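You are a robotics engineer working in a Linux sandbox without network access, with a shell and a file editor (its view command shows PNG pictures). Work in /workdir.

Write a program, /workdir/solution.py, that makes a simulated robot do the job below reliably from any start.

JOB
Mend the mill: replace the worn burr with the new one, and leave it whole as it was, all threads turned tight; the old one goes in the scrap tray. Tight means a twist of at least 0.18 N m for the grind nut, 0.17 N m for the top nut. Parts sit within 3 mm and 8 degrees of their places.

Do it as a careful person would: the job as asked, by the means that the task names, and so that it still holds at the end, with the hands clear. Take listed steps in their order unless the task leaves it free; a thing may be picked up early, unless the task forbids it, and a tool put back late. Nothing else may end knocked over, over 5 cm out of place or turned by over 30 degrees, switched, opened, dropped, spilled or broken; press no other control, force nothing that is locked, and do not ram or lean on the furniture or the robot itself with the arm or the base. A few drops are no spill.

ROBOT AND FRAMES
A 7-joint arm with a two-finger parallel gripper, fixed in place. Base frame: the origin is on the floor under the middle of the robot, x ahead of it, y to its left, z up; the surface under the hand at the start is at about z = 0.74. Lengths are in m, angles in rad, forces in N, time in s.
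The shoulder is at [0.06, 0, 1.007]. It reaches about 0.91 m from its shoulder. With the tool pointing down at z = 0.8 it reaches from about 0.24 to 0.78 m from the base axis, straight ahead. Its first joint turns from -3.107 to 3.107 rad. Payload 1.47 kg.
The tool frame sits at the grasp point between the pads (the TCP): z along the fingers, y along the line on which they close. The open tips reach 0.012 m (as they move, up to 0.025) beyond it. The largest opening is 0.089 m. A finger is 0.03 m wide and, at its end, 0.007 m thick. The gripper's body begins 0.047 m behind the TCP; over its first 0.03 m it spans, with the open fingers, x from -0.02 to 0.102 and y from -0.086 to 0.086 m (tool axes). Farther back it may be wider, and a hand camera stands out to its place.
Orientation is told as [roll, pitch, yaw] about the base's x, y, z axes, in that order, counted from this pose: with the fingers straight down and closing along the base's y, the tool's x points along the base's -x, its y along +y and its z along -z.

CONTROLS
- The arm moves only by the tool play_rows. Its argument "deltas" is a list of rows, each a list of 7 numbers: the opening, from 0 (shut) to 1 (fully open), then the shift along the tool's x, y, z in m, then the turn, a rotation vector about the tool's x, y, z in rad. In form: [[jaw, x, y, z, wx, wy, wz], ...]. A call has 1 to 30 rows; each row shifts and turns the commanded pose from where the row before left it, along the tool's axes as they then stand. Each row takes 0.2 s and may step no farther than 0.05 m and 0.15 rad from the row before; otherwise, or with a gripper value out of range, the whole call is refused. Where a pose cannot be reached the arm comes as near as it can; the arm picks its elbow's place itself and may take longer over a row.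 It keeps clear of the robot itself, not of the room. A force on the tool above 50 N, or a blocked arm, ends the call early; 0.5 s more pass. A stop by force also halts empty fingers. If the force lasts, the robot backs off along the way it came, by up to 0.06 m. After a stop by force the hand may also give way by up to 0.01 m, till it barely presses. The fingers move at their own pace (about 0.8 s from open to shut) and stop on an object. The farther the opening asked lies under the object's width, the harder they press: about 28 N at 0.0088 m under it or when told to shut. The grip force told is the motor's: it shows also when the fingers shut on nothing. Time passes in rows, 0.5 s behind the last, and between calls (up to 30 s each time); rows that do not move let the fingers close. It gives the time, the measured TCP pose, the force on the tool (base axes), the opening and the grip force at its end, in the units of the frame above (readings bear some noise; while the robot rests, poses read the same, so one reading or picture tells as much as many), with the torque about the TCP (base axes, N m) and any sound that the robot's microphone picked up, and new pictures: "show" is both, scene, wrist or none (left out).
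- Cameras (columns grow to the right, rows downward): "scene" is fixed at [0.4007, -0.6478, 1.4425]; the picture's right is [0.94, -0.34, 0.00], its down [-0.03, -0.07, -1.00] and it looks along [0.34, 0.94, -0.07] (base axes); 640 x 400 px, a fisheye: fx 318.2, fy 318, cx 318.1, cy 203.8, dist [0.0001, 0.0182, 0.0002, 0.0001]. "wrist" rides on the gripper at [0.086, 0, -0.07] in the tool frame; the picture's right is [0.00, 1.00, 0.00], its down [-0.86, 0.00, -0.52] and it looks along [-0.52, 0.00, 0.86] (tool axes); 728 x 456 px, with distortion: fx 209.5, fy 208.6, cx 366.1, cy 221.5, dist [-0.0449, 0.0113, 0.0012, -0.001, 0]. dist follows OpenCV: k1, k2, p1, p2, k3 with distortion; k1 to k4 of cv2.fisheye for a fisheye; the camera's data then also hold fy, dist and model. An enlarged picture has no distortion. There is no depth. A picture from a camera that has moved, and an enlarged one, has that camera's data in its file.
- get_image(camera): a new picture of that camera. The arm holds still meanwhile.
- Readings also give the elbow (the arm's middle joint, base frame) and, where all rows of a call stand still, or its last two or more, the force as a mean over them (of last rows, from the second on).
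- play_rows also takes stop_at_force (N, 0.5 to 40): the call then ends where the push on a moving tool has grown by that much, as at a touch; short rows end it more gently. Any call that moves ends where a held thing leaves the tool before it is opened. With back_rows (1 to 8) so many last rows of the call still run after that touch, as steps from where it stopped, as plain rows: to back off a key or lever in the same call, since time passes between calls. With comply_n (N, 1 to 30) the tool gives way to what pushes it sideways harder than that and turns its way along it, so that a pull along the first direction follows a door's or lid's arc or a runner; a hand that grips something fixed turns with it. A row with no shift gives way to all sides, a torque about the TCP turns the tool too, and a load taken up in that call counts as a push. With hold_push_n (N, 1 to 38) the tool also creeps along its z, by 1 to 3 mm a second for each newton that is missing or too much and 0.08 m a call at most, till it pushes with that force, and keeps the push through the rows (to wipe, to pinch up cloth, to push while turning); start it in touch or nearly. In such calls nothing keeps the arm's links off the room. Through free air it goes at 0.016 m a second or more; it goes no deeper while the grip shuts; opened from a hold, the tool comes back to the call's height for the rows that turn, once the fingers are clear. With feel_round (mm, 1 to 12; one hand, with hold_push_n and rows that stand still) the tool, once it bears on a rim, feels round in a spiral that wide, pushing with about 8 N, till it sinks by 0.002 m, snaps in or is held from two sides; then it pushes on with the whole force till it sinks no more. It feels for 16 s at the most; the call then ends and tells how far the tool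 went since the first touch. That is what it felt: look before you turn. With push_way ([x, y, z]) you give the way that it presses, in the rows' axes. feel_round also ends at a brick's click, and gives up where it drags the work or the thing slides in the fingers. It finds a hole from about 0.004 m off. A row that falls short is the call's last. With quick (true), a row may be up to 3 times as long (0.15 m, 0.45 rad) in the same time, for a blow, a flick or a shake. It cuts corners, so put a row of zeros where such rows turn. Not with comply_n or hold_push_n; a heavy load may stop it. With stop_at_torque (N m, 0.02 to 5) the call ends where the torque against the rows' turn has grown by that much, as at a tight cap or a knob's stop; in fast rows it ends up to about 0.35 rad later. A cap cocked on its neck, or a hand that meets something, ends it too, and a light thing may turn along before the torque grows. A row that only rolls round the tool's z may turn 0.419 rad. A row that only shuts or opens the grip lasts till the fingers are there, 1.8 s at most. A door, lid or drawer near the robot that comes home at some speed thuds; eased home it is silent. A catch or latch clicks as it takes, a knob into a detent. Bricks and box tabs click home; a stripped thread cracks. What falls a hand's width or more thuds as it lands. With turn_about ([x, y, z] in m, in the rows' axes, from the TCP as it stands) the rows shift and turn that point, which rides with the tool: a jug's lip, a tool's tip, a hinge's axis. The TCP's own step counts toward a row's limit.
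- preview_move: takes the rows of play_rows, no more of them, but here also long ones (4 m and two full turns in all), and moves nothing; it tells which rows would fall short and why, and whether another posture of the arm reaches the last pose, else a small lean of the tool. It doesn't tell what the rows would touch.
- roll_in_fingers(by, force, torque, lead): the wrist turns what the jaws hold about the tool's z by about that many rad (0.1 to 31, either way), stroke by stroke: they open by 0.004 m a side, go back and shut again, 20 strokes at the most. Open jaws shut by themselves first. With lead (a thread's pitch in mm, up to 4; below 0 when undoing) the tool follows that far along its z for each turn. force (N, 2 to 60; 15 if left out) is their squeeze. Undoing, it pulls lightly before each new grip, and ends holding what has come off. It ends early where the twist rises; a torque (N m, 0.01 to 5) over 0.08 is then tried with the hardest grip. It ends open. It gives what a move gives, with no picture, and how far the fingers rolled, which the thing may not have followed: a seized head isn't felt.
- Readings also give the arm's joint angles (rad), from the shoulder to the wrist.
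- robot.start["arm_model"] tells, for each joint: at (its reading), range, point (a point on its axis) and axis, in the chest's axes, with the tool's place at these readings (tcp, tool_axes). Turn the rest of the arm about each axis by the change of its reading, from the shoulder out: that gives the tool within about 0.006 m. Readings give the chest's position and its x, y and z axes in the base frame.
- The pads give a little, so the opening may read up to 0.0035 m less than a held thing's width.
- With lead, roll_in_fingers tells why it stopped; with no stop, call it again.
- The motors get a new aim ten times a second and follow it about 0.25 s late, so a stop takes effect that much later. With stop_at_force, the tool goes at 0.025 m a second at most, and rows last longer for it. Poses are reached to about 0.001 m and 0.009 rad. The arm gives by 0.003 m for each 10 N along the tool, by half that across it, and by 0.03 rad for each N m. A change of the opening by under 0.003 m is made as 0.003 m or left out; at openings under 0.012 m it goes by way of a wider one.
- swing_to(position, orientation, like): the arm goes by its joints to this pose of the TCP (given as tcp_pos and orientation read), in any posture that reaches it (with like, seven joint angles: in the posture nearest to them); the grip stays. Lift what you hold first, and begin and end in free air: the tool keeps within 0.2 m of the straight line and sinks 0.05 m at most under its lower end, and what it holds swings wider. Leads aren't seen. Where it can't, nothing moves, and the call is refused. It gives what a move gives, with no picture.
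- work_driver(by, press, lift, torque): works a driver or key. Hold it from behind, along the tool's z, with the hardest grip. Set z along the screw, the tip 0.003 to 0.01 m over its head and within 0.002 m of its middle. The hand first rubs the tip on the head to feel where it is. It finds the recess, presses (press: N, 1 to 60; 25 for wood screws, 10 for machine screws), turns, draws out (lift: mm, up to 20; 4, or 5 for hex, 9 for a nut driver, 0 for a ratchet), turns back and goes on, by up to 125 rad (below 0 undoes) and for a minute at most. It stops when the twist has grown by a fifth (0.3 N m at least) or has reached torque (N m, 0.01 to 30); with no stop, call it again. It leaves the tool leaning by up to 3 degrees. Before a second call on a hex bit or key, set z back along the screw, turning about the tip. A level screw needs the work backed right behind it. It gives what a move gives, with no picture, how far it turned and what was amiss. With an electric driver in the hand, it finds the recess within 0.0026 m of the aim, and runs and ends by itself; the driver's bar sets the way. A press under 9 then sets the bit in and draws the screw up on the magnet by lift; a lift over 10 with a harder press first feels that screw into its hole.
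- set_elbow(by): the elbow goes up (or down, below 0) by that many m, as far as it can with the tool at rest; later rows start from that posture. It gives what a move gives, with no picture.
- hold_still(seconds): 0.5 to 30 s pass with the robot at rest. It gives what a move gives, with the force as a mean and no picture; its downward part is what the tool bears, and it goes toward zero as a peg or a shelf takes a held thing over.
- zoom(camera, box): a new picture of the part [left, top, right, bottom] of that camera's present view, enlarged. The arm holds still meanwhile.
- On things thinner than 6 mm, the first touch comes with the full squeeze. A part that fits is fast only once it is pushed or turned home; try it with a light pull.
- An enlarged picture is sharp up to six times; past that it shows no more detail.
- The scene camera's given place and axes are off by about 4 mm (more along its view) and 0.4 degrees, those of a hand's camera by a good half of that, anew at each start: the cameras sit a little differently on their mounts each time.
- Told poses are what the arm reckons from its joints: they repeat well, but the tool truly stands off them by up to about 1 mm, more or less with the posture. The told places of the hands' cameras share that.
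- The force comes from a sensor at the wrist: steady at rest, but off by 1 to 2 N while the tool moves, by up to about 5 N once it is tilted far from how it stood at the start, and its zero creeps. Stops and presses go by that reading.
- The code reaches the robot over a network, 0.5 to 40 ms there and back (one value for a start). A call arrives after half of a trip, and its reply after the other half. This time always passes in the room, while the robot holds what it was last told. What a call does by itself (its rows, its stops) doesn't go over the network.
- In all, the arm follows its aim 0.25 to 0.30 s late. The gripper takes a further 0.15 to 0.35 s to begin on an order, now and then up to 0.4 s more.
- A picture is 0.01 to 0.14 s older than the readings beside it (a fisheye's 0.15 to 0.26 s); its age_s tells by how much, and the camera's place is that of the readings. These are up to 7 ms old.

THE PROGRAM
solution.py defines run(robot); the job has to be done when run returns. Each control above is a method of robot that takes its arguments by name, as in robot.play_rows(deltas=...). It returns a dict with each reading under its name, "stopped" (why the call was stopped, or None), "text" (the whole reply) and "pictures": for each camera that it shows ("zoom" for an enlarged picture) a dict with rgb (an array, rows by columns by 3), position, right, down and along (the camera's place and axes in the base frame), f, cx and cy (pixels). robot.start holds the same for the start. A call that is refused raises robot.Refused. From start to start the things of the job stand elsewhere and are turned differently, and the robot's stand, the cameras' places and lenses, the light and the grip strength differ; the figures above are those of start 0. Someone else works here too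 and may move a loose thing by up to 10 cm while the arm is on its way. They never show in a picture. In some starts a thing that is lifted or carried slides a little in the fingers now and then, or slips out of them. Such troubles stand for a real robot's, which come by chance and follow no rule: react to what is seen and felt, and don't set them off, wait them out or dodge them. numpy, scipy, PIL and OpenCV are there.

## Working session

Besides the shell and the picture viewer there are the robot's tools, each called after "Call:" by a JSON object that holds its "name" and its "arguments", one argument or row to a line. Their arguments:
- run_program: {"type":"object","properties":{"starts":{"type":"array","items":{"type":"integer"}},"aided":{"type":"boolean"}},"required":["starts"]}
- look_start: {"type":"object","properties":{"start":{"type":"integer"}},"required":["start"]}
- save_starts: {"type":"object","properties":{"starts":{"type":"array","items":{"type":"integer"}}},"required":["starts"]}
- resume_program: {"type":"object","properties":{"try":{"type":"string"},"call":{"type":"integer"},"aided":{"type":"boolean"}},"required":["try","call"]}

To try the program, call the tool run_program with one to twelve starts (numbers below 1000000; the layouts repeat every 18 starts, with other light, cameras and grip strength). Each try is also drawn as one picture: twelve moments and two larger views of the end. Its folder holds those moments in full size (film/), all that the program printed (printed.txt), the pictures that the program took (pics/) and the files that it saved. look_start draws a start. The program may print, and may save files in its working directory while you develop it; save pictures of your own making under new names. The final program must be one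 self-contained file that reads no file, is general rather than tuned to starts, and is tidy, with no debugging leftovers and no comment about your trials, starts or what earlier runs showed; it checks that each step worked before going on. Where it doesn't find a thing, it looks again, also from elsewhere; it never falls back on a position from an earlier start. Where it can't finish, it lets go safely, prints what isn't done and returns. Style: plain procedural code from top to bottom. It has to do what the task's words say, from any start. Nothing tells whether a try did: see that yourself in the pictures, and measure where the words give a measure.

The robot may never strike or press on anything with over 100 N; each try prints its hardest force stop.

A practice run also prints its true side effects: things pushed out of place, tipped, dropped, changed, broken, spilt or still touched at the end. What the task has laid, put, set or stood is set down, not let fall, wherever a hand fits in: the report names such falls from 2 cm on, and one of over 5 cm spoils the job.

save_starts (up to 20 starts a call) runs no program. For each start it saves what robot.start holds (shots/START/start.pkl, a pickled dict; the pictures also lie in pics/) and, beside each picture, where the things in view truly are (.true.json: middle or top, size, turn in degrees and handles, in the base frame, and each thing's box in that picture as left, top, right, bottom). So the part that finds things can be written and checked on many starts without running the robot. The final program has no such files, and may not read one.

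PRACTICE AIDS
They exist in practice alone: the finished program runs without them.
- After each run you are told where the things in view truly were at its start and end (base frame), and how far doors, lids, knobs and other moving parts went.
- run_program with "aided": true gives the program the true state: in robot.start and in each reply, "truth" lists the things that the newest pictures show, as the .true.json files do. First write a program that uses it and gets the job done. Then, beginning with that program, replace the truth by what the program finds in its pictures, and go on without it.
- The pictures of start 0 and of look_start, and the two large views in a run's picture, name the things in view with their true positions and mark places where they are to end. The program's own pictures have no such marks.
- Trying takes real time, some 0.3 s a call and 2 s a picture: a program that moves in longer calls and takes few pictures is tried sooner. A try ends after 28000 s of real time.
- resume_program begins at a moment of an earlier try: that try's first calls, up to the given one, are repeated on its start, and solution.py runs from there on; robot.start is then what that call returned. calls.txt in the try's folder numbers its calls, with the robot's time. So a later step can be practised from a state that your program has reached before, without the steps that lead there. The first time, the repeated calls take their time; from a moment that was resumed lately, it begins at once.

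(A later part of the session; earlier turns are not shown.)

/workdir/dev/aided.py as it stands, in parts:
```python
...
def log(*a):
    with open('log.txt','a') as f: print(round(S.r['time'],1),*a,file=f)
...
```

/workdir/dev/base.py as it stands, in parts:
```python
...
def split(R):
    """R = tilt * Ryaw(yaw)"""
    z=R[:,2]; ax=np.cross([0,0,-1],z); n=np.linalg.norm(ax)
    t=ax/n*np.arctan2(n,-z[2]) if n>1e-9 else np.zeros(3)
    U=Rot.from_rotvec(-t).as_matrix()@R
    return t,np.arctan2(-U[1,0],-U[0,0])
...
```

Call:
{"name": "run_program", "arguments": {
  "starts": [0,1,2,3,4,5,6,7,8,10,15,16],
  "aided": true
}}

```text
start 0: the program ran to its end; ended at 576 s after 301 calls; force stops 0; side effects: none; picture: runs/017_start0/film.png
truly, at the start (base frame, m): new burr middle [0.682, -0.027, 0.757], turned -99.0 degrees; bearing bridge middle [0.635, -0.17, 0.874], turned -90.0 degrees; mill crank middle [0.66, -0.206, 0.917], turned -55.0 degrees; grind nut middle [0.635, -0.17, 0.889], turned -90.0 degrees; top nut middle [0.635, -0.17, 0.92], turned -90.0 degrees; worn burr middle [0.635, -0.17, 0.848], turned -90.0 degrees; mill scrap top [0.665, -0.43, 0.744], turned -90.0 degrees; hand coffee mill middle [0.635, -0.17, 0.831], turned -90.0 degrees
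truly, at the end (base frame, m): new burr middle [0.635, -0.17, 0.848], turned 100.0 degrees; bearing bridge middle [0.635, -0.17, 0.874], turned -90.0 degrees; mill crank middle [0.657, -0.208, 0.916], turned -59.0 degrees; grind nut middle [0.635, -0.17, 0.889], turned 78.0 degrees; top nut middle [0.635, -0.17, 0.92], turned 30.0 degrees; worn burr middle [0.662, -0.427, 0.761], turned -80.0 degrees; mill scrap top [0.665, -0.43, 0.744], turned -90.0 degrees; hand coffee mill middle [0.635, -0.17, 0.831], turned -90.0 degrees; coffee mill drawer middle [0.624, -0.17, 0.77], slid to 0.0 (shut 0.0, open 0.06); scrap tray middle [0.665, -0.43, 0.752], turned -90.0 degrees; leaflet middle [0.895, 0.12, 0.873], turned -85.0 degrees
truly, parts that move: coffee mill drawer slides from 0 (shut) to 60 (open) mm: 0 at the start, 0 to 0 on the way, 0 at the end

start 1: the program ran to its end; ended at 147 s after 63 calls; force stops 0; side effects: none; picture: runs/017_start1/film.png
truly, at the start (base frame, m): new burr middle [0.52, 0.147, 0.757], turned 77.0 degrees; bearing bridge middle [0.635, 0.03, 0.874], turned -90.0 degrees; mill crank middle [0.66, -0.006, 0.917], turned -55.0 degrees; grind nut middle [0.635, 0.03, 0.889], turned -90.0 degrees; top nut middle [0.635, 0.03, 0.92], turned -90.0 degrees; worn burr middle [0.635, 0.03, 0.848], turned -90.0 degrees; mill scrap top [0.665, -0.23, 0.744], turned -90.0 degrees
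truly, at the end (base frame, m): new burr middle [0.52, 0.147, 0.757], turned 77.0 degrees; bearing bridge middle [0.627, 0.027, 0.874], turned -90.0 degrees; mill crank middle [0.456, -0.148, 0.758], turned -60.0 degrees; grind nut middle [0.628, 0.027, 0.891], turned 15.0 degrees; top nut middle [0.435, -0.01, 0.749], turned -109.0 degrees; worn burr middle [0.627, 0.027, 0.848], turned -90.0 degrees; mill scrap top [0.665, -0.23, 0.744], turned -90.0 degrees; hand coffee mill middle [0.628, 0.027, 0.831], turned -90.0 degrees; coffee mill drawer middle [0.617, 0.027, 0.77], slid to 0.0002 (shut 0.0, open 0.06); scrap tray middle [0.665, -0.23, 0.752], turned -90.0 degrees; leaflet middle [0.79, 0.388, 0.873], turned -104.0 degrees
truly, parts that move: coffee mill drawer slides from 0 (shut) to 60 (open) mm: 0 at the start, 0 to 0.2 on the way, 0.2 at the end

start 2: the program crashed; ended at 311 s after 150 calls; force stops 0; side effects: mill bridge is still touched; picture: runs/017_start2/film.png
truly, at the start (base frame, m): new burr middle [0.613, 0.283, 0.757], turned 37.0 degrees; bearing bridge middle [0.635, 0.08, 0.874], turned -90.0 degrees; mill crank middle [0.66, 0.044, 0.917], turned -55.0 degrees; grind nut middle [0.635, 0.08, 0.889], turned -90.0 degrees; top nut middle [0.635, 0.08, 0.92], turned -90.0 degrees; worn burr middle [0.635, 0.08, 0.848], turned -90.0 degrees; mill scrap top [0.665, -0.18, 0.744], turned -90.0 degrees
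truly, at the end (base frame, m): new burr middle [0.635, 0.08, 0.848], turned -149.0 degrees; bearing bridge middle [0.634, 0.079, 0.942], turned -90.0 degrees; mill crank middle [0.456, -0.098, 0.758], turned -60.0 degrees; grind nut middle [0.434, 0.121, 0.746], turned -114.0 degrees; top nut middle [0.434, 0.04, 0.749], turned -117.0 degrees; worn burr middle [0.664, -0.179, 0.761], turned -90.0 degrees; mill scrap top [0.665, -0.18, 0.744], turned -90.0 degrees; hand coffee mill middle [0.635, 0.08, 0.831], turned -90.0 degrees; coffee mill drawer middle [0.624, 0.08, 0.77], slid to 0.0 (shut 0.0, open 0.06); scrap tray middle [0.665, -0.18, 0.752], turned -90.0 degrees; leaflet middle [0.848, 0.308, 0.873], turned -91.0 degrees
truly, parts that move: coffee mill drawer slides from 0 (shut) to 60 (open) mm: 0 at the start, 0 to 0 on the way, 0 at the end
Traceback (most recent call last):
  File "solution.py", line 246, in run
    try: job(robot)
         ~~~^^^^^^^
  File "solution.py", line 235, in job
    pick('bearing bridge',sp['bearing bridge'],Y,0.026,0.022); put('bearing bridge',Y,0.96,0.891); release('bearing bridge',0.022)
                                                               ~~~^^^^^^^^^^^^^^^^^^^^^^^^^^^^^^^
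  File "solution.py", line 187, in put
    if np.allclose(S.rel,np.eye(3)): swing(P3(M,zh),yaw)
                                     ~~~~~^^^^^^^^^^^^^^
  File "solution.py", line 49, in swing
    S.r=S.robot.swing_to(position=[float(x) for x in p],orientation=[0,0,float(wrap(yaw))],like=[float(az),0.0,0,1.5,0,1.5,float(wrap(np.pi+az-yaw))])
        ~~~~~~~~~~~~~~~~^^^^^^^^^^^^^^^^^^^^^^^^^^^^^^^^^^^^^^^^^^^^^^^^^^^^^^^^^^^^^^^^^^^^^^^^^^^^^^^^^^^^^^^^^^^^^^^^^^^^^^^^^^^^^^^^^^^^^^^^^^^^^^
Refused: it found no way there; nothing moved

start 3: the program ran to its end; ended at 105 s after 36 calls; force stops 0; side effects: none; picture: runs/017_start3/film.png
truly, at the start (base frame, m): new burr middle [0.587, 0.193, 0.757], turned -77.0 degrees; bearing bridge middle [0.635, 0.03, 0.874], turned -90.0 degrees; mill crank middle [0.66, -0.006, 0.917], turned -55.0 degrees; grind nut middle [0.635, 0.03, 0.889], turned -90.0 degrees; top nut middle [0.635, 0.03, 0.92], turned -90.0 degrees; worn burr middle [0.635, 0.03, 0.848], turned -90.0 degrees; mill scrap top [0.665, -0.23, 0.744], turned -90.0 degrees; hand coffee mill middle [0.635, 0.03, 0.831], turned -90.0 degrees
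truly, at the end (base frame, m): new burr middle [0.587, 0.193, 0.757], turned -77.0 degrees; bearing bridge middle [0.635, 0.03, 0.874], turned -90.0 degrees; mill crank middle [0.657, -0.009, 0.914], turned -61.0 degrees; grind nut middle [0.635, 0.03, 0.889], turned -90.0 degrees; top nut middle [0.491, 0.001, 0.749], turned -23.0 degrees; worn burr middle [0.635, 0.03, 0.848], turned -90.0 degrees; mill scrap top [0.665, -0.23, 0.744], turned -90.0 degrees; hand coffee mill middle [0.635, 0.03, 0.831], turned -90.0 degrees; coffee mill drawer middle [0.624, 0.03, 0.77], slid to 0.0 (shut 0.0, open 0.06); scrap tray middle [0.665, -0.23, 0.752], turned -90.0 degrees
truly, parts that move: coffee mill drawer slides from 0 (shut) to 60 (open) mm: 0 at the start, 0 to 0 on the way, 0 at the end

start 4: the program ran to its end; ended at 478 s after 251 calls; force stops 0; side effects: none; picture: runs/017_start4/film.png
truly, at the start (base frame, m): new burr middle [0.507, 0.195, 0.757], turned -100.0 degrees; bearing bridge middle [0.685, 0.08, 0.874], turned -90.0 degrees; mill crank middle [0.71, 0.044, 0.917], turned -55.0 degrees; grind nut middle [0.685, 0.08, 0.889], turned -90.0 degrees; top nut middle [0.685, 0.08, 0.92], turned -90.0 degrees; worn burr middle [0.685, 0.08, 0.848], turned -90.0 degrees; mill scrap top [0.715, -0.18, 0.744], turned -90.0 degrees
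truly, at the end (base frame, m): new burr middle [0.685, 0.08, 0.848], turned 23.0 degrees; bearing bridge middle [0.685, 0.08, 0.874], turned -90.0 degrees; mill crank middle [0.711, 0.043, 0.915], turned -55.0 degrees; grind nut middle [0.685, 0.08, 0.889], turned 81.0 degrees; top nut middle [0.421, -0.118, 0.749], turned -130.0 degrees; worn burr middle [0.714, -0.18, 0.761], turned -90.0 degrees; mill scrap top [0.716, -0.18, 0.744], turned -90.0 degrees; hand coffee mill middle [0.685, 0.08, 0.831], turned -90.0 degrees; coffee mill drawer middle [0.674, 0.08, 0.77], slid to 0.0 (shut 0.0, open 0.06); scrap tray middle [0.716, -0.18, 0.752], turned -90.0 degrees
truly, parts that move: coffee mill drawer slides from 0 (shut) to 60 (open) mm: 0 at the start, 0 to 0 on the way, 0 at the end

start 5: the program ran to its end; ended at 313 s after 148 calls; force stops 0; side effects: none; picture: runs/017_start5/film.png
truly, at the start (base frame, m): new burr middle [0.57, 0.162, 0.757], turned 35.0 degrees; bearing bridge middle [0.635, 0.03, 0.874], turned -90.0 degrees; mill crank middle [0.66, -0.006, 0.917], turned -55.0 degrees; grind nut middle [0.635, 0.03, 0.889], turned -90.0 degrees; top nut middle [0.635, 0.03, 0.92], turned -90.0 degrees; worn burr middle [0.635, 0.03, 0.848], turned -90.0 degrees; mill scrap top [0.665, -0.23, 0.744], turned -90.0 degrees
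truly, at the end (base frame, m): new burr middle [0.635, 0.03, 0.848], turned -170.0 degrees; bearing bridge middle [0.297, -0.111, 0.749], turned -90.0 degrees; mill crank middle [0.458, -0.149, 0.758], turned -60.0 degrees; grind nut middle [0.436, 0.07, 0.746], turned -113.0 degrees; top nut middle [0.436, -0.01, 0.749], turned -112.0 degrees; worn burr middle [0.666, -0.23, 0.761], turned -90.0 degrees; mill scrap top [0.665, -0.23, 0.744], turned -90.0 degrees; hand coffee mill middle [0.635, 0.03, 0.831], turned -90.0 degrees; coffee mill drawer middle [0.624, 0.03, 0.77], slid to 0.0 (shut 0.0, open 0.06); scrap tray middle [0.665, -0.23, 0.752], turned -90.0 degrees
truly, parts that move: coffee mill drawer slides from 0 (shut) to 60 (open) mm: 0 at the start, 0 to 0 on the way, 0 at the end

start 6: the program ran to its end; ended at 272 s after 122 calls; force stops 0; side effects: none; picture: runs/017_start6/film.png
truly, at the start (base frame, m): new burr middle [0.404, 0.027, 0.757], turned -36.0 degrees; bearing bridge middle [0.635, -0.02, 0.874], turned -90.0 degrees; mill crank middle [0.66, -0.056, 0.917], turned -55.0 degrees; grind nut middle [0.635, -0.02, 0.889], turned -90.0 degrees; top nut middle [0.635, -0.02, 0.92], turned -90.0 degrees; worn burr middle [0.635, -0.02, 0.848], turned -90.0 degrees; mill scrap top [0.665, -0.28, 0.744], turned -90.0 degrees
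truly, at the end (base frame, m): new burr middle [0.44, 0.065, 0.757], turned -29.0 degrees; bearing bridge middle [0.344, -0.301, 0.749], turned -90.0 degrees; mill crank middle [0.457, -0.318, 0.758], turned -60.0 degrees; grind nut middle [0.435, -0.099, 0.746], turned -107.0 degrees; top nut middle [0.435, -0.18, 0.749], turned -107.0 degrees; worn burr middle [0.665, -0.28, 0.761], turned -90.0 degrees; mill scrap top [0.665, -0.28, 0.744], turned -90.0 degrees; hand coffee mill middle [0.635, -0.02, 0.831], turned -90.0 degrees; coffee mill drawer middle [0.624, -0.02, 0.77], slid to 0.0 (shut 0.0, open 0.06)
truly, parts that move: coffee mill drawer slides from 0 (shut) to 60 (open) mm: 0 at the start, 0 to 0 on the way, 0 at the end

start 7: the program ran to its end; ended at 302 s after 148 calls; force stops 0; side effects: none; picture: runs/017_start7/film.png
truly, at the start (base frame, m): new burr middle [0.783, 0.003, 0.757], turned 65.0 degrees; bearing bridge middle [0.635, 0.03, 0.874], turned -90.0 degrees; mill crank middle [0.66, -0.006, 0.917], turned -55.0 degrees; grind nut middle [0.635, 0.03, 0.889], turned -90.0 degrees; top nut middle [0.635, 0.03, 0.92], turned -90.0 degrees; worn burr middle [0.635, 0.03, 0.848], turned -90.0 degrees; mill scrap top [0.665, -0.23, 0.744], turned -90.0 degrees
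truly, at the end (base frame, m): new burr middle [0.634, 0.03, 0.848], turned 65.0 degrees; bearing bridge middle [0.366, -0.13, 0.749], turned -90.0 degrees; mill crank middle [0.457, -0.149, 0.758], turned -61.0 degrees; grind nut middle [0.435, 0.069, 0.746], turned -112.0 degrees; top nut middle [0.436, -0.011, 0.749], turned -112.0 degrees; worn burr middle [0.666, -0.23, 0.761], turned -90.0 degrees; mill scrap top [0.665, -0.23, 0.744], turned -90.0 degrees; hand coffee mill middle [0.635, 0.03, 0.831], turned -90.0 degrees; coffee mill drawer middle [0.624, 0.03, 0.77], slid to 0.0 (shut 0.0, open 0.06); scrap tray middle [0.665, -0.23, 0.752], turned -90.0 degrees
truly, parts that move: coffee mill drawer slides from 0 (shut) to 60 (open) mm: 0 at the start, 0 to 0 on the way, 0 at the end

start 8: the program crashed; ended at 313 s after 150 calls; force stops 0; side effects: mill bridge is still touched; picture: runs/017_start8/film.png
truly, at the start (base frame, m): new burr middle [0.65, 0.171, 0.757], turned 149.0 degrees; bearing bridge middle [0.635, 0.03, 0.874], turned -90.0 degrees; mill crank middle [0.66, -0.006, 0.917], turned -55.0 degrees; grind nut middle [0.635, 0.03, 0.889], turned -90.0 degrees; top nut middle [0.635, 0.03, 0.92], turned -90.0 degrees; worn burr middle [0.635, 0.03, 0.848], turned -90.0 degrees; mill scrap top [0.665, -0.23, 0.744], turned -90.0 degrees
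truly, at the end (base frame, m): new burr middle [0.635, 0.03, 0.848], turned -25.0 degrees; bearing bridge middle [0.635, 0.03, 0.943], turned -90.0 degrees; mill crank middle [0.457, -0.148, 0.758], turned -60.0 degrees; grind nut middle [0.435, 0.07, 0.746], turned -110.0 degrees; top nut middle [0.435, -0.009, 0.749], turned -112.0 degrees; worn burr middle [0.666, -0.23, 0.761], turned -90.0 degrees; mill scrap top [0.666, -0.23, 0.744], turned -90.0 degrees; hand coffee mill middle [0.635, 0.03, 0.831], turned -90.0 degrees; coffee mill drawer middle [0.624, 0.03, 0.77], slid to 0.0 (shut 0.0, open 0.06); scrap tray middle [0.666, -0.23, 0.752], turned -90.0 degrees; leaflet middle [0.822, 0.414, 0.873], turned -94.0 degrees
truly, parts that move: coffee mill drawer slides from 0 (shut) to 60 (open) mm: 0 at the start, 0 to 0 on the way, 0 at the end
Traceback (most recent call last):
  File "solution.py", line 246, in run
    try: job(robot)
         ~~~^^^^^^^
  File "solution.py", line 235, in job
    pick('bearing bridge',sp['bearing bridge'],Y,0.026,0.022); put('bearing bridge',Y,0.96,0.891); release('bearing bridge',0.022)
                                                               ~~~^^^^^^^^^^^^^^^^^^^^^^^^^^^^^^^
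  File "solution.py", line 187, in put
    if np.allclose(S.rel,np.eye(3)): swing(P3(M,zh),yaw)
                                     ~~~~~^^^^^^^^^^^^^^
  File "solution.py", line 49, in swing
    S.r=S.robot.swing_to(position=[float(x) for x in p],orientation=[0,0,float(wrap(yaw))],like=[float(az),0.0,0,1.5,0,1.5,float(wrap(np.pi+az-yaw))])
        ~~~~~~~~~~~~~~~~^^^^^^^^^^^^^^^^^^^^^^^^^^^^^^^^^^^^^^^^^^^^^^^^^^^^^^^^^^^^^^^^^^^^^^^^^^^^^^^^^^^^^^^^^^^^^^^^^^^^^^^^^^^^^^^^^^^^^^^^^^^^^^
Refused: it found no way there; nothing moved

start 10: the program ran to its end; ended at 149 s after 62 calls; force stops 0; side effects: none; picture: runs/017_start10/film.png
truly, at the start (base frame, m): new burr middle [0.574, -0.398, 0.757], turned 21.0 degrees; bearing bridge middle [0.47, -0.498, 0.874], turned -135.0 degrees; mill crank middle [0.463, -0.542, 0.917], turned -100.0 degrees; grind nut middle [0.47, -0.498, 0.889], turned -135.0 degrees; top nut middle [0.47, -0.498, 0.92], turned -135.0 degrees; worn burr middle [0.47, -0.498, 0.848], turned -135.0 degrees; mill scrap top [0.308, -0.703, 0.744], turned -135.0 degrees
truly, at the end (base frame, m): new burr middle [0.574, -0.398, 0.757], turned 21.0 degrees; bearing bridge middle [0.468, -0.497, 0.874], turned -135.0 degrees; mill crank middle [0.218, -0.498, 0.758], turned -105.0 degrees; grind nut middle [0.469, -0.497, 0.891], turned -27.0 degrees; top nut middle [0.3, -0.384, 0.749], turned -147.0 degrees; worn burr middle [0.468, -0.497, 0.848], turned -135.0 degrees; mill scrap top [0.308, -0.703, 0.744], turned -135.0 degrees; hand coffee mill middle [0.469, -0.497, 0.831], turned -135.0 degrees; scrap tray middle [0.308, -0.703, 0.752], turned -135.0 degrees; leaflet middle [0.874, -0.465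, 0.873], turned -134.0 degrees
truly, parts that move: coffee mill drawer slides from 0 (shut) to 60 (open) mm: 0 at the start, 0 to 0 on the way, 0 at the end

start 15: the program ran to its end; ended at 35 s after 25 calls; force stops 0; side effects: none; picture: runs/017_start15/film.png
truly, at the start (base frame, m): new burr middle [0.584, 0.36, 0.757], turned 84.0 degrees; bearing bridge middle [0.635, 0.23, 0.874], turned -90.0 degrees; mill crank middle [0.66, 0.194, 0.917], turned -55.0 degrees; grind nut middle [0.635, 0.23, 0.889], turned -90.0 degrees; top nut middle [0.635, 0.23, 0.92], turned -90.0 degrees; worn burr middle [0.635, 0.23, 0.848], turned -90.0 degrees; mill scrap top [0.665, -0.03, 0.744], turned -90.0 degrees
truly, at the end (base frame, m): new burr middle [0.584, 0.36, 0.757], turned 84.0 degrees; bearing bridge middle [0.633, 0.231, 0.874], turned -89.0 degrees; mill crank middle [0.66, 0.195, 0.915], turned -54.0 degrees; grind nut middle [0.633, 0.231, 0.889], turned -89.0 degrees; top nut middle [0.633, 0.231, 0.921], turned 154.0 degrees; worn burr middle [0.633, 0.231, 0.848], turned -89.0 degrees; mill scrap top [0.665, -0.03, 0.744], turned -90.0 degrees; hand coffee mill middle [0.633, 0.231, 0.831], turned -89.0 degrees; coffee mill drawer middle [0.622, 0.231, 0.77], slid to 0.0 (shut 0.0, open 0.06); leaflet middle [0.867, 0.436, 0.873], turned -86.0 degrees; scrap tray middle [0.665, -0.03, 0.752], turned -90.0 degrees
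truly, parts that move: coffee mill drawer slides from 0 (shut) to 60 (open) mm: 0 at the start, 0 to 0 on the way, 0 at the end

start 16: the program ran to its end; ended at 580 s after 303 calls; force stops 0; side effects: none; picture: runs/017_start16/film.png
truly, at the start (base frame, m): new burr middle [0.667, 0.078, 0.757], turned 174.0 degrees; bearing bridge middle [0.685, -0.07, 0.874], turned -90.0 degrees; mill crank middle [0.71, -0.106, 0.917], turned -55.0 degrees; grind nut middle [0.685, -0.07, 0.889], turned -90.0 degrees; top nut middle [0.685, -0.07, 0.92], turned -90.0 degrees; worn burr middle [0.685, -0.07, 0.848], turned -90.0 degrees; mill scrap top [0.715, -0.33, 0.744], turned -90.0 degrees
truly, at the end (base frame, m): new burr middle [0.685, -0.07, 0.848], turned -13.0 degrees; bearing bridge middle [0.686, -0.07, 0.874], turned -90.0 degrees; mill crank middle [0.706, -0.108, 0.916], turned -61.0 degrees; grind nut middle [0.685, -0.07, 0.889], turned 82.0 degrees; top nut middle [0.685, -0.07, 0.92], turned 20.0 degrees; worn burr middle [0.712, -0.329, 0.761], turned -83.0 degrees; mill scrap top [0.715, -0.33, 0.744], turned -90.0 degrees; hand coffee mill middle [0.685, -0.07, 0.831], turned -90.0 degrees; coffee mill drawer middle [0.674, -0.07, 0.77], slid to 0.0 (shut 0.0, open 0.06); scrap tray middle [0.715, -0.33, 0.752], turned -90.0 degrees; leaflet middle [0.855, 0.271, 0.873], turned -105.0 degrees
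truly, parts that move: coffee mill drawer slides from 0 (shut) to 60 (open) mm: 0 at the start, 0 to 0 on the way, 0 at the end
```

```bash
cd /workdir/runs; for s in 1 3 15 10; do echo "== $s"; tail -8 017_start$s/log.txt | cut -c1-230; done
```

```text
== 1
116.9 lifted_mil offset [44.6 -0.1  9.8] tilt 5 yaw -61.0 gap 0.0218 gf 27.8 [0.656, -0.009, 0.965]
120.5 low_mil offset [44.8  0.3  9.4] tilt 5 yaw -60.0 gap 0.0218 gf 28.4 [0.456, -0.149, 0.771]
122.6 STOP stopped in row 8: the force on the tool changed by as much as was asked; the commanded pose now lies on the row's line, as far along as the tool got 0.0218
134.3  un 0 [-0.6  1.6 -2.1] [0.44, 2.72, -4.03] [0.02, -0.06, 0.04] 0.0355 None
141.9  un 1 [-0.4  1.5 -1.9] [0.93, 2.88, -3.43] [0.07, 0.01, -0.01] 0.0351 None
141.9 free_gri offset [-1.5 -0.5 18.6] tilt 0 yaw 19.0 gap 0.0351 gf 27.3 [0.635, 0.03, 0.891]
143.5 LOST grind nut stopped in row 6: the held thing left the tool; the commanded pose is now the measured one [0.635, 0.0299, 0.9672] []
147.4 {'name': 'grind nut', 'centre': [0.628, 0.027, 0.891], 'size': [0.036, 0.036, 0.012], 'yaw': 15.0, 'tilt': 0, 'foot_top_z': [0.885, 0.897]}
== 3
80.9  un 7 [-0.4  0.8  0.1] [1.89, 2.68, -4.18] [0.03, -0.1, -0.01] 0.0245 None
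88.2  un 8 [-0.2  0.2  0.1] [1.46, 0.56, -6.13] [-0.01, -0.05, 0.02] 0.0245 None
95.4  un 9 [-0.5  0.   3.8] [-0.21, 0.22, -0.24] [-0.05, -0.02, 0.0] 0.0248 None
95.4 free_top offset [-0.2  0.4 20.3] tilt 0 yaw 98.0 gap 0.0248 gf 28.1 [0.635, 0.03, 0.929]
96.6 lifted_top offset [-0.4 -0.1 19.5] tilt 0 yaw 98.0 gap 0.0248 gf 28.3 [0.635, 0.029, 0.959]
101.7 STOP stopped in row 23: the held thing left the tool; the commanded pose is now the measured one 0.0
101.7 LOST top nut stopped in row 23: the held thing left the tool; the commanded pose is now the measured one [0.4805, -0.0005, 0.9781] ['heard: thud']
105.5 {'name': 'top nut', 'centre': [0.491, 0.001, 0.749], 'size': [0.025, 0.025, 0.019], 'yaw': -23.0, 'tilt': 0, 'foot_top_z': [0.74, 0.759]}
== 15
29.4  un 0 [-0.4  0.8 -2.3] [0.38, 2.6, -2.04] [0.04, -0.06, 0.03] 0.0249 None
29.4 free_top offset [-0.8 -0.4 16.4] tilt 0 yaw 145.0 gap 0.0249 gf 27.7 [0.635, 0.23, 0.921]
31.0 LOST top nut stopped in row 3: the held thing left the tool; the commanded pose is now the measured one [0.6347, 0.2301, 0.9759] []
34.8 {'name': 'top nut', 'centre': [0.633, 0.231, 0.921], 'size': [0.025, 0.025, 0.019], 'yaw': 154.0, 'tilt': 0, 'foot_top_z': [0.911, 0.93]}
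== 10
116.2 lifted_mil offset [44.9 -0.9 10.2] tilt 5 yaw -106.0 gap 0.022 gf 27.7 [0.458, -0.541, 0.964]
120.5 low_mil offset [44.9 -0.7 10.4] tilt 5 yaw -105.0 gap 0.022 gf 27.5 [0.218, -0.499, 0.77]
122.5 STOP stopped in row 7: the force on the tool changed by as much as was asked; the commanded pose now lies on the row's line, as far along as the tool got 0.022
136.3  un 0 [ 0.7  0.7 -2.3] [3.35, 0.46, -2.98] [-0.04, -0.08, -0.01] 0.036 None
143.7  un 1 [ 0.6  0.6 -1.8] [3.1, 0.53, -1.6] [0.03, 0.01, 0.01] 0.036 None
143.7 free_gri offset [-0.8 -0.4 18.7] tilt 0 yaw -25.0 gap 0.036 gf 28.0 [0.47, -0.498, 0.891]
145.2 LOST grind nut stopped in row 5: the held thing left the tool; the commanded pose is now the measured one [0.4703, -0.4973, 0.9575] []
148.7 {'name': 'grind nut', 'centre': [0.469, -0.497, 0.891], 'size': [0.036, 0.036, 0.012], 'yaw': -27.0, 'tilt': 0, 'foot_top_z': [0.885, 0.897]}
```

```bash
cd /workdir/runs; for s in 4 5 6 7; do echo "== $s"; grep -E "MOVED|LOST|STOP" 017_start$s/log.txt | cut -c1-200;  tail -4 017_start$s/log.txt | cut -c1-200; done
```

```text
== 4
105.0 STOP stopped in row 7: the force on the tool changed by as much as was asked; the commanded pose now lies on the row's line, as far along as the tool got 0.0248
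123.4 STOP stopped in row 8: the force on the tool changed by as much as was asked; the commanded pose now lies on the row's line, as far along as the tool got 0.0221
212.8 STOP stopped in row 7: the force on the tool changed by as much as was asked; the commanded pose now lies on the row's line, as far along as the tool got 0.0357
230.9 STOP stopped in row 7: the force on the tool changed by as much as was asked; the commanded pose now lies on the row's line, as far along as the tool got 0.0221
473.8 LOST top nut None [0.4846, -0.0801, 0.816] []
461.5 placed {'name': 'mill crank', 'centre': [0.711, 0.043, 0.915], 'size': [0.11, 0.026, 0.036], 'yaw': -55.0, 'tilt': 2, 'foot_top_z': [0.895, 0.935]}
472.2 grip_top offset [37.8 63.9 17.4] tilt 0 yaw -130.0 gap 0.0 gf 20.6 [0.421, -0.118, 0.749]
473.8 LOST top nut None [0.4846, -0.0801, 0.816] []
477.9 {'name': 'top nut', 'centre': [0.421, -0.118, 0.749], 'size': [0.025, 0.025, 0.019], 'yaw': -130.0, 'tilt': 0, 'foot_top_z': [0.74, 0.759]}
== 5
103.5 STOP stopped in row 7: the force on the tool changed by as much as was asked; the commanded pose now lies on the row's line, as far along as the tool got 0.0248
123.0 STOP stopped in row 8: the force on the tool changed by as much as was asked; the commanded pose now lies on the row's line, as far along as the tool got 0.022
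212.1 STOP stopped in row 7: the force on the tool changed by as much as was asked; the commanded pose now lies on the row's line, as far along as the tool got 0.0356
229.9 STOP stopped in row 7: the force on the tool changed by as much as was asked; the commanded pose now lies on the row's line, as far along as the tool got 0.022
308.9 LOST bearing bridge None [0.3465, -0.1315, 0.8163] []
295.0 placed {'name': 'new burr', 'centre': [0.635, 0.03, 0.848], 'size': [0.034, 0.034, 0.034], 'yaw': -170.0, 'tilt': 0, 'foot_top_z': [0.831, 0.865]}
307.4 grip_bea offset [-20.2  49.4  17.5] tilt 0 yaw -90.0 gap 0.0 gf 22.8 [0.297, -0.111, 0.749]
308.9 LOST bearing bridge None [0.3465, -0.1315, 0.8163] []
313.0 {'name': 'bearing bridge', 'centre': [0.297, -0.111, 0.749], 'size': [0.15, 0.022, 0.018], 'yaw': -90.0, 'tilt': 0, 'foot_top_z': [0.74, 0.758]}
== 6
105.7 STOP stopped in row 7: the force on the tool changed by as much as was asked; the commanded pose now lies on the row's line, as far along as the tool got 0.0244
124.1 STOP stopped in row 8: the force on the tool changed by as much as was asked; the commanded pose now lies on the row's line, as far along as the tool got 0.022
213.5 STOP stopped in row 7: the force on the tool changed by as much as was asked; the commanded pose now lies on the row's line, as far along as the tool got 0.0348
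231.5 STOP stopped in row 6: the force on the tool changed by as much as was asked; the commanded pose now lies on the row's line, as far along as the tool got 0.022
268.1 LOST new burr None [0.4034, 0.0269, 0.8393] []
248.9 tray [0.665, -0.28, 0.744]
266.5 grip_new offset [-35.2 -39.3  32.2] tilt 0 yaw -29.0 gap 0.0 gf 15.8 [0.44, 0.065, 0.757]
268.1 LOST new burr None [0.4034, 0.0269, 0.8393] []
272.1 {'name': 'new burr', 'centre': [0.44, 0.065, 0.757], 'size': [0.034, 0.034, 0.034], 'yaw': -29.0, 'tilt': 0, 'foot_top_z': [0.74, 0.774]}
== 7
105.4 STOP stopped in row 7: the force on the tool changed by as much as was asked; the commanded pose now lies on the row's line, as far along as the tool got 0.0248
123.2 STOP stopped in row 8: the force on the tool changed by as much as was asked; the commanded pose now lies on the row's line, as far along as the tool got 0.0219
212.7 STOP stopped in row 7: the force on the tool changed by as much as was asked; the commanded pose now lies on the row's line, as far along as the tool got 0.0355
230.4 STOP stopped in row 6: the force on the tool changed by as much as was asked; the commanded pose now lies on the row's line, as far along as the tool got 0.0219
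298.5 STOP stopped in row 5: the held thing left the tool; the commanded pose is now the measured one 0.0
298.5 LOST bearing bridge stopped in row 5: the held thing left the tool; the commanded pose is now the measured one [0.3458, -0.1315, 0.9684] ['heard: thud']
297.1 up_bea offset [-1.1 -0.5 17.1] tilt 0 yaw -90.0 gap 0.0219 gf 27.5 [0.347, -0.13, 0.799]
298.5 STOP stopped in row 5: the held thing left the tool; the commanded pose is now the measured one 0.0
298.5 LOST bearing bridge stopped in row 5: the held thing left the tool; the commanded pose is now the measured one [0.3458, -0.1315, 0.9684] ['heard: thud']
302.3 {'name': 'bearing bridge', 'centre': [0.366, -0.13, 0.749], 'size': [0.15, 0.022, 0.018], 'yaw': -90.0, 'tilt': 0, 'foot_top_z': [0.74, 0.758]}
```

```bash
cd /workdir/runs; head -10 017_start3/log.txt | cut -c1-110; echo; grep -vE "STOP| un " 017_start16/log.txt | sed -n '14,200p' | sed "s/'size': \[[^]]*\], //; s/'name': //; s/'centre': //" | cut -c1-135
```

```text
29.8  un 0 [-0.2  0.2 -2.3] [1.15, 0.1, -6.38] [0.0, -0.07, 0.03] 0.0248 None
37.0  un 1 [ 0.1  0.  -2. ] [1.39, 0.57, -6.32] [0.04, -0.03, 0.02] 0.0245 None
44.3  un 2 [-0.2  0.2 -2. ] [1.53, 0.41, -6.3] [-0.04, -0.04, 0.02] 0.024 None
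51.5  un 3 [ 0.1  0.1 -1.2] [1.29, 0.31, -6.09] [0.0, -0.06, 0.01] 0.0245 None
58.8  un 4 [ 0.   0.2 -1.4] [1.03, 0.23, -5.17] [-0.03, -0.06, 0.0] 0.0248 None
66.2  un 5 [ 0.2 -0.3 -1. ] [1.25, 0.35, -5.41] [-0.04, -0.04, 0.02] 0.0248 None
73.5  un 6 [ 0.2  0.  -0.3] [1.84, 0.5, -6.41] [-0.02, -0.03, 0.02] 0.0248 None
80.9  un 7 [-0.4  0.8  0.1] [1.89, 2.68, -4.18] [0.03, -0.1, -0.01] 0.0245 None
88.2  un 8 [-0.2  0.2  0.1] [1.46, 0.56, -6.13] [-0.01, -0.05, 0.02] 0.0245 None
95.4  un 9 [-0.5  0.   3.8] [-0.21, 0.22, -0.24] [-0.05, -0.02, 0.0] 0.0248 None

236.5 tray [ 0.715 -0.33   0.744] [ 0.715 -0.33   0.744]
243.5 free_wor offset [ 0.1 -0.3 32.8] tilt 0 yaw -90.0 gap 0.0208 gf 28.7 [0.685, -0.07, 0.848]
246.2 lifted_wor offset [ 0.4 -0.1 32.4] tilt 0 yaw -90.0 gap 0.0208 gf 27.9 [0.685, -0.07, 0.958]
250.2 tray [0.715, -0.33, 0.744]
274.8 grip_new offset [-0.1  0.1 32. ] tilt 0 yaw 174.0 gap 0.0204 gf 27.7 [0.667, 0.078, 0.757]
276.4 up_new offset [ 0.2 -0.2 32.1] tilt 0 yaw 174.0 gap 0.0204 gf 27.9 [0.667, 0.078, 0.807]
285.7 over_new offset [-0.5  0.5 32.5] tilt 0 yaw -13.0 gap 0.0204 gf 27.4 [0.684, -0.07, 0.952]
291.8 touch new burr 0.88 want 0.88 [-0.2, -0.4, 0.5] stopped in row 23: the force on the tool changed by as much as was asked; the com
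291.8 on_new offset [-0.5  0.5 32. ] tilt 0 yaw -13.0 gap 0.0204 gf 27.9 [0.685, -0.07, 0.848]
296.1 placed {'new burr', [0.685, -0.07, 0.848], 'yaw': -13.0, 'tilt': 0, 'foot_top_z': [0.831, 0.865]}
306.8 grip_bea offset [-0.1 -0.2 16.9] tilt 0 yaw -90.0 gap 0.022 gf 28.5 [0.395, -0.231, 0.749]
308.4 up_bea offset [ 0.1  0.  16.6] tilt 0 yaw -90.0 gap 0.022 gf 27.9 [0.395, -0.231, 0.799]
314.6 over_bea offset [-0.  -0.5 16.8] tilt 0 yaw -90.0 gap 0.022 gf 28.0 [0.686, -0.07, 0.944]
319.1 touch bearing bridge 0.8906 want 0.891 [-0.4, -0.4, -0.1] stopped in row 15: the force on the tool changed by as much as was aske
319.1 on_bea offset [-0.2 -0.6 16.6] tilt 0 yaw -90.0 gap 0.022 gf 27.8 [0.686, -0.07, 0.874]
324.2 placed {'bearing bridge', [0.686, -0.07, 0.874], 'yaw': -90.0, 'tilt': 0, 'foot_top_z': [0.865, 0.883]}
334.2 grip_gri offset [-0.3 -0.5 19.3] tilt 0 yaw -101.0 gap 0.0352 gf 28.5 [0.486, -0.03, 0.746]
335.8 up_gri offset [ 0.   0.2 19.4] tilt 0 yaw -101.0 gap 0.0352 gf 27.9 [0.486, -0.03, 0.796]
345.1 over_gri offset [ 0.3  0.1 19.6] tilt 0 yaw 100.0 gap 0.0352 gf 27.5 [0.685, -0.069, 0.94]
348.5 touch grind nut 0.9174 want 0.917 [-0.2, -0.2, 0.7] stopped in row 10: the force on the tool changed by as much as was asked; the
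348.5 on_gri offset [-0.   0.3 19.4] tilt 0 yaw 99.0 gap 0.0352 gf 27.0 [0.685, -0.07, 0.898]
351.9  on 0 0.9164 [-0.1 -0.4  1.5] [0.0, 0.0, 2.6] [0.02, -0.02, -0.01] 0.0352 None
359.1  on 1 0.9143 [-0.2 -0.7  0.4] [-1.6, -2.2, 0.2] [0.02, -0.07, 0.03] 0.0356 None
365.8  on 2 0.9131 [-0.1 -0.3  0.1] [-0.7, -0.2, -0.2] [0.01, -0.06, 0.02] 0.036 None
373.0  on 3 0.912 [-0.2 -0.3  0. ] [-0.3, -0.6, 0.1] [0.07, -0.02, 0.0] 0.036 None
380.5  on 4 0.9111 [-0.3 -0.4  0.1] [-0.7, -0.5, 0.2] [0.03, -0.01, 0.02] 0.0356 None
387.9  on 5 0.91 [-0.3 -0.5 -0. ] [-1.2, -2.0, 0.0] [-0.02, 0.02, -0.01] 0.0352 None
395.4  on 6 0.9091 [-0.1 -0.4  0.1] [-0.1, 0.4, -0.1] [-0.16, -0.16, 0.01] 0.0352 None
402.8  on 7 0.9074 [-0.2 -0.5 -0.7] [-0.8, -2.6, 0.3] [0.0, -0.09, 0.01] 0.0356 None
412.5  on 8 0.9073 [ 0.  -0.3  0.2] [1.9, -0.9, 0.5] [0.05, -0.14, -0.02] 0.036 None
419.8  on 9 0.9079 [0. 0. 0.] [-0.7, 0.5, 2.3] [-0.06, 0.02, -0.04] 0.0356 stopped in row 6: the torque grew by the amount asked; the c
425.6 tight grind nut [0.19, 0.37] 28.0
429.6 placed {'grind nut', [0.685, -0.07, 0.889], 'yaw': 82.0, 'tilt': 0, 'foot_top_z': [0.883, 0.895]}
442.1 grip_mil offset [43.7  0.1  7.7] tilt 1 yaw -59.0 gap 0.022 gf 27.7 [0.508, -0.248, 0.758]
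443.7 up_mil offset [44.2  0.9  7.9] tilt 1 yaw -59.0 gap 0.022 gf 28.4 [0.507, -0.248, 0.808]
449.1 over_mil offset [43.9  0.   8.1] tilt 1 yaw -55.0 gap 0.022 gf 27.7 [0.71, -0.106, 0.952]
452.4 touch mill crank 0.9242 want 0.924 [-0.4, -0.2, 0.9] stopped in row 9: the force on the tool changed by as much as was asked; the
452.4 on_mil offset [44.2  0.5  8.3] tilt 1 yaw -55.0 gap 0.022 gf 27.6 [0.71, -0.107, 0.916]
456.4 placed {'mill crank', [0.71, -0.107, 0.915], 'yaw': -56.0, 'tilt': 3, 'foot_top_z': [0.895, 0.935]}
467.0 grip_top offset [-0.2 -0.3 16.2] tilt 0 yaw -103.0 gap 0.0244 gf 27.6 [0.485, -0.11, 0.75]
468.6 up_top offset [-0.3  0.  16.9] tilt 0 yaw -103.0 gap 0.0244 gf 28.1 [0.485, -0.11, 0.799]
479.5 over_top offset [-0.2 -0.2 17.2] tilt 0 yaw 98.0 gap 0.0244 gf 28.0 [0.685, -0.07, 0.942]
482.0 touch top nut 0.9428 want 0.944 [-0.2, -0.2, 0.8] stopped in row 5: the force on the tool changed by as much as was asked; the co
482.0 on_top offset [ 0.  -0.1 16.8] tilt 0 yaw 97.0 gap 0.0244 gf 27.7 [0.685, -0.07, 0.926]
485.3  on 0 0.9423 [ 0.1 -0.4  1.7] [-0.3, 0.4, 4.2] [0.04, -0.01, 0.02] 0.0244 None
493.2  on 1 0.9397 [ 0.3 -0.1 -0.3] [0.3, 0.0, 0.4] [0.02, -0.04, 0.02] 0.0248 None
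500.1  on 2 0.9394 [ 0.1 -0.4  0.1] [-0.3, -0.4, 2.9] [0.02, -0.01, 0.01] 0.0248 None
507.0  on 3 0.9379 [ 0.  -0.4 -0.8] [-0.8, 0.1, 2.7] [0.03, -0.02, 0.01] 0.0248 None
513.7  on 4 0.9372 [ 0.  -0.3 -0.8] [-0.4, -0.2, 2.7] [0.02, -0.06, 0.04] 0.0248 None
520.8  on 5 0.9363 [ 0.2  0.  -1.1] [-0.6, -0.1, 2.5] [0.03, 0.0, 0.0] 0.0244 None
527.7  on 6 0.935 [ 0.   0.  -1.7] [-0.6, -0.4, 0.3] [-0.01, -0.04, 0.03] 0.0244 None
534.6  on 7 0.934 [ 0.  -0.1 -2.1] [-0.8, 0.1, 2.2] [0.08, 0.03, 0.0] 0.0244 None
544.1  on 8 0.9327 [ 0.2  0.  -2.7] [-0.1, -0.5, -1.6] [-0.02, -0.09, -0.01] 0.0248 None
548.7 placed {'top nut', [0.685, -0.07, 0.92], 'yaw': 142.0, 'tilt': 0, 'foot_top_z': [0.911, 0.93]}
548.7 crank {'mill crank', [0.706, -0.109, 0.916], 'yaw': -62.0, 'tilt': 1, 'foot_top_z': [0.897, 0.935]}
553.8 align [-0.6, -0.6, 0.3] [0.02, -0.06, 0.01] 0.0152
556.1 crank {'mill crank', [0.71, -0.107, 0.916], 'yaw': -56.0, 'tilt': 1, 'foot_top_z': [0.898, 0.935]}
567.1  on 0 0.9363 [0. 0. 0.] [-1.1, -0.3, 0.9] [-0.01, -0.04, -0.06] 0.024 stopped in row 6: the torque grew by the amount asked; the 
575.8 tight top nut [0.08, 0.12, 0.15, 0.15, 0.24, 0.25, 0.29] 28.0
579.8 placed {'top nut', [0.685, -0.07, 0.92], 'yaw': 20.0, 'tilt': 0, 'foot_top_z': [0.91, 0.929]}
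579.8 crank {'mill crank', [0.706, -0.108, 0.916], 'yaw': -61.0, 'tilt': 0, 'foot_top_z': [0.898, 0.934]}
```

```bash
cd /workdir/runs; python3 - <<'E'
import re,glob,numpy as np
for d in sorted(glob.glob('017_start*')):
    last=None
    for l in open(d+'/log.txt'):
        m=re.match(r'([\d.]+) (\w+)_(\w+) offset \[([^]]*)\] tilt (\d+)',l)
        if not m: continue
        o=np.array(m.group(4).split(),float); t=int(m.group(5))
        if m.group(2) not in('free','grip') and last is not None and (np.abs(o-last[0]).max()>1.5 or abs(t-last[1])>1): print(d,m.group(2),m.group(3),last,o,t)
        last=(o,t)
    print(d,[l.strip()[:150] for l in open(d+'/log.txt') if 'tight' in l or 'touch' in l and 'nut' in l and 0], set(re.findall(r'gf (\d+)',open(d+'/log.txt').read())))
E
```

```text
017_start0 ['422.3 tight grind nut [0.2, 0.45] 27.6', '572.4 tight top nut [0.21, 0.16, 0.2, 0.27] 27.5'] {'27', '28'}
017_start1 low top (array([-2.2, -0.9, 19.4]), 0) [-0.6 -0.2 20.1] 0
017_start1 [] {'27', '28'}
017_start10 [] {'27', '28'}
017_start15 [] {'27'}
017_start16 ['425.6 tight grind nut [0.19, 0.37] 28.0', '575.8 tight top nut [0.08, 0.12, 0.15, 0.15, 0.24, 0.25, 0.29] 28.0'] {'27', '28'}
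017_start2 low top (array([ 0.1, -0.8, 19.6]), 0) [-0.4  1.2 19.6] 0
017_start2 low gri (array([ 0.5, -0.3, 18.9]), 0) [-0.6  1.4 18.7] 0
017_start2 [] {'27', '28'}
017_start3 [] {'28'}
017_start4 ['428.2 tight grind nut [0.37] 28.4'] {'27', '20', '28'}
017_start5 over new (array([-0. ,  1.1, 32.4]), 0) [-1.3 -0.8 32.1] 0
017_start5 [] {'27', '22', '28'}
017_start6 [] {'27', '15', '28'}
017_start7 low top (array([ 1.6,  1.2, 19.4]), 0) [ 0.9 -0.8 19.1] 0
017_start7 low bea (array([-0.2, -0.6, 16.1]), 0) [ 0.2 -0.5 18.6] 0
017_start7 [] {'27', '28'}
017_start8 [] {'27', '28'}
```

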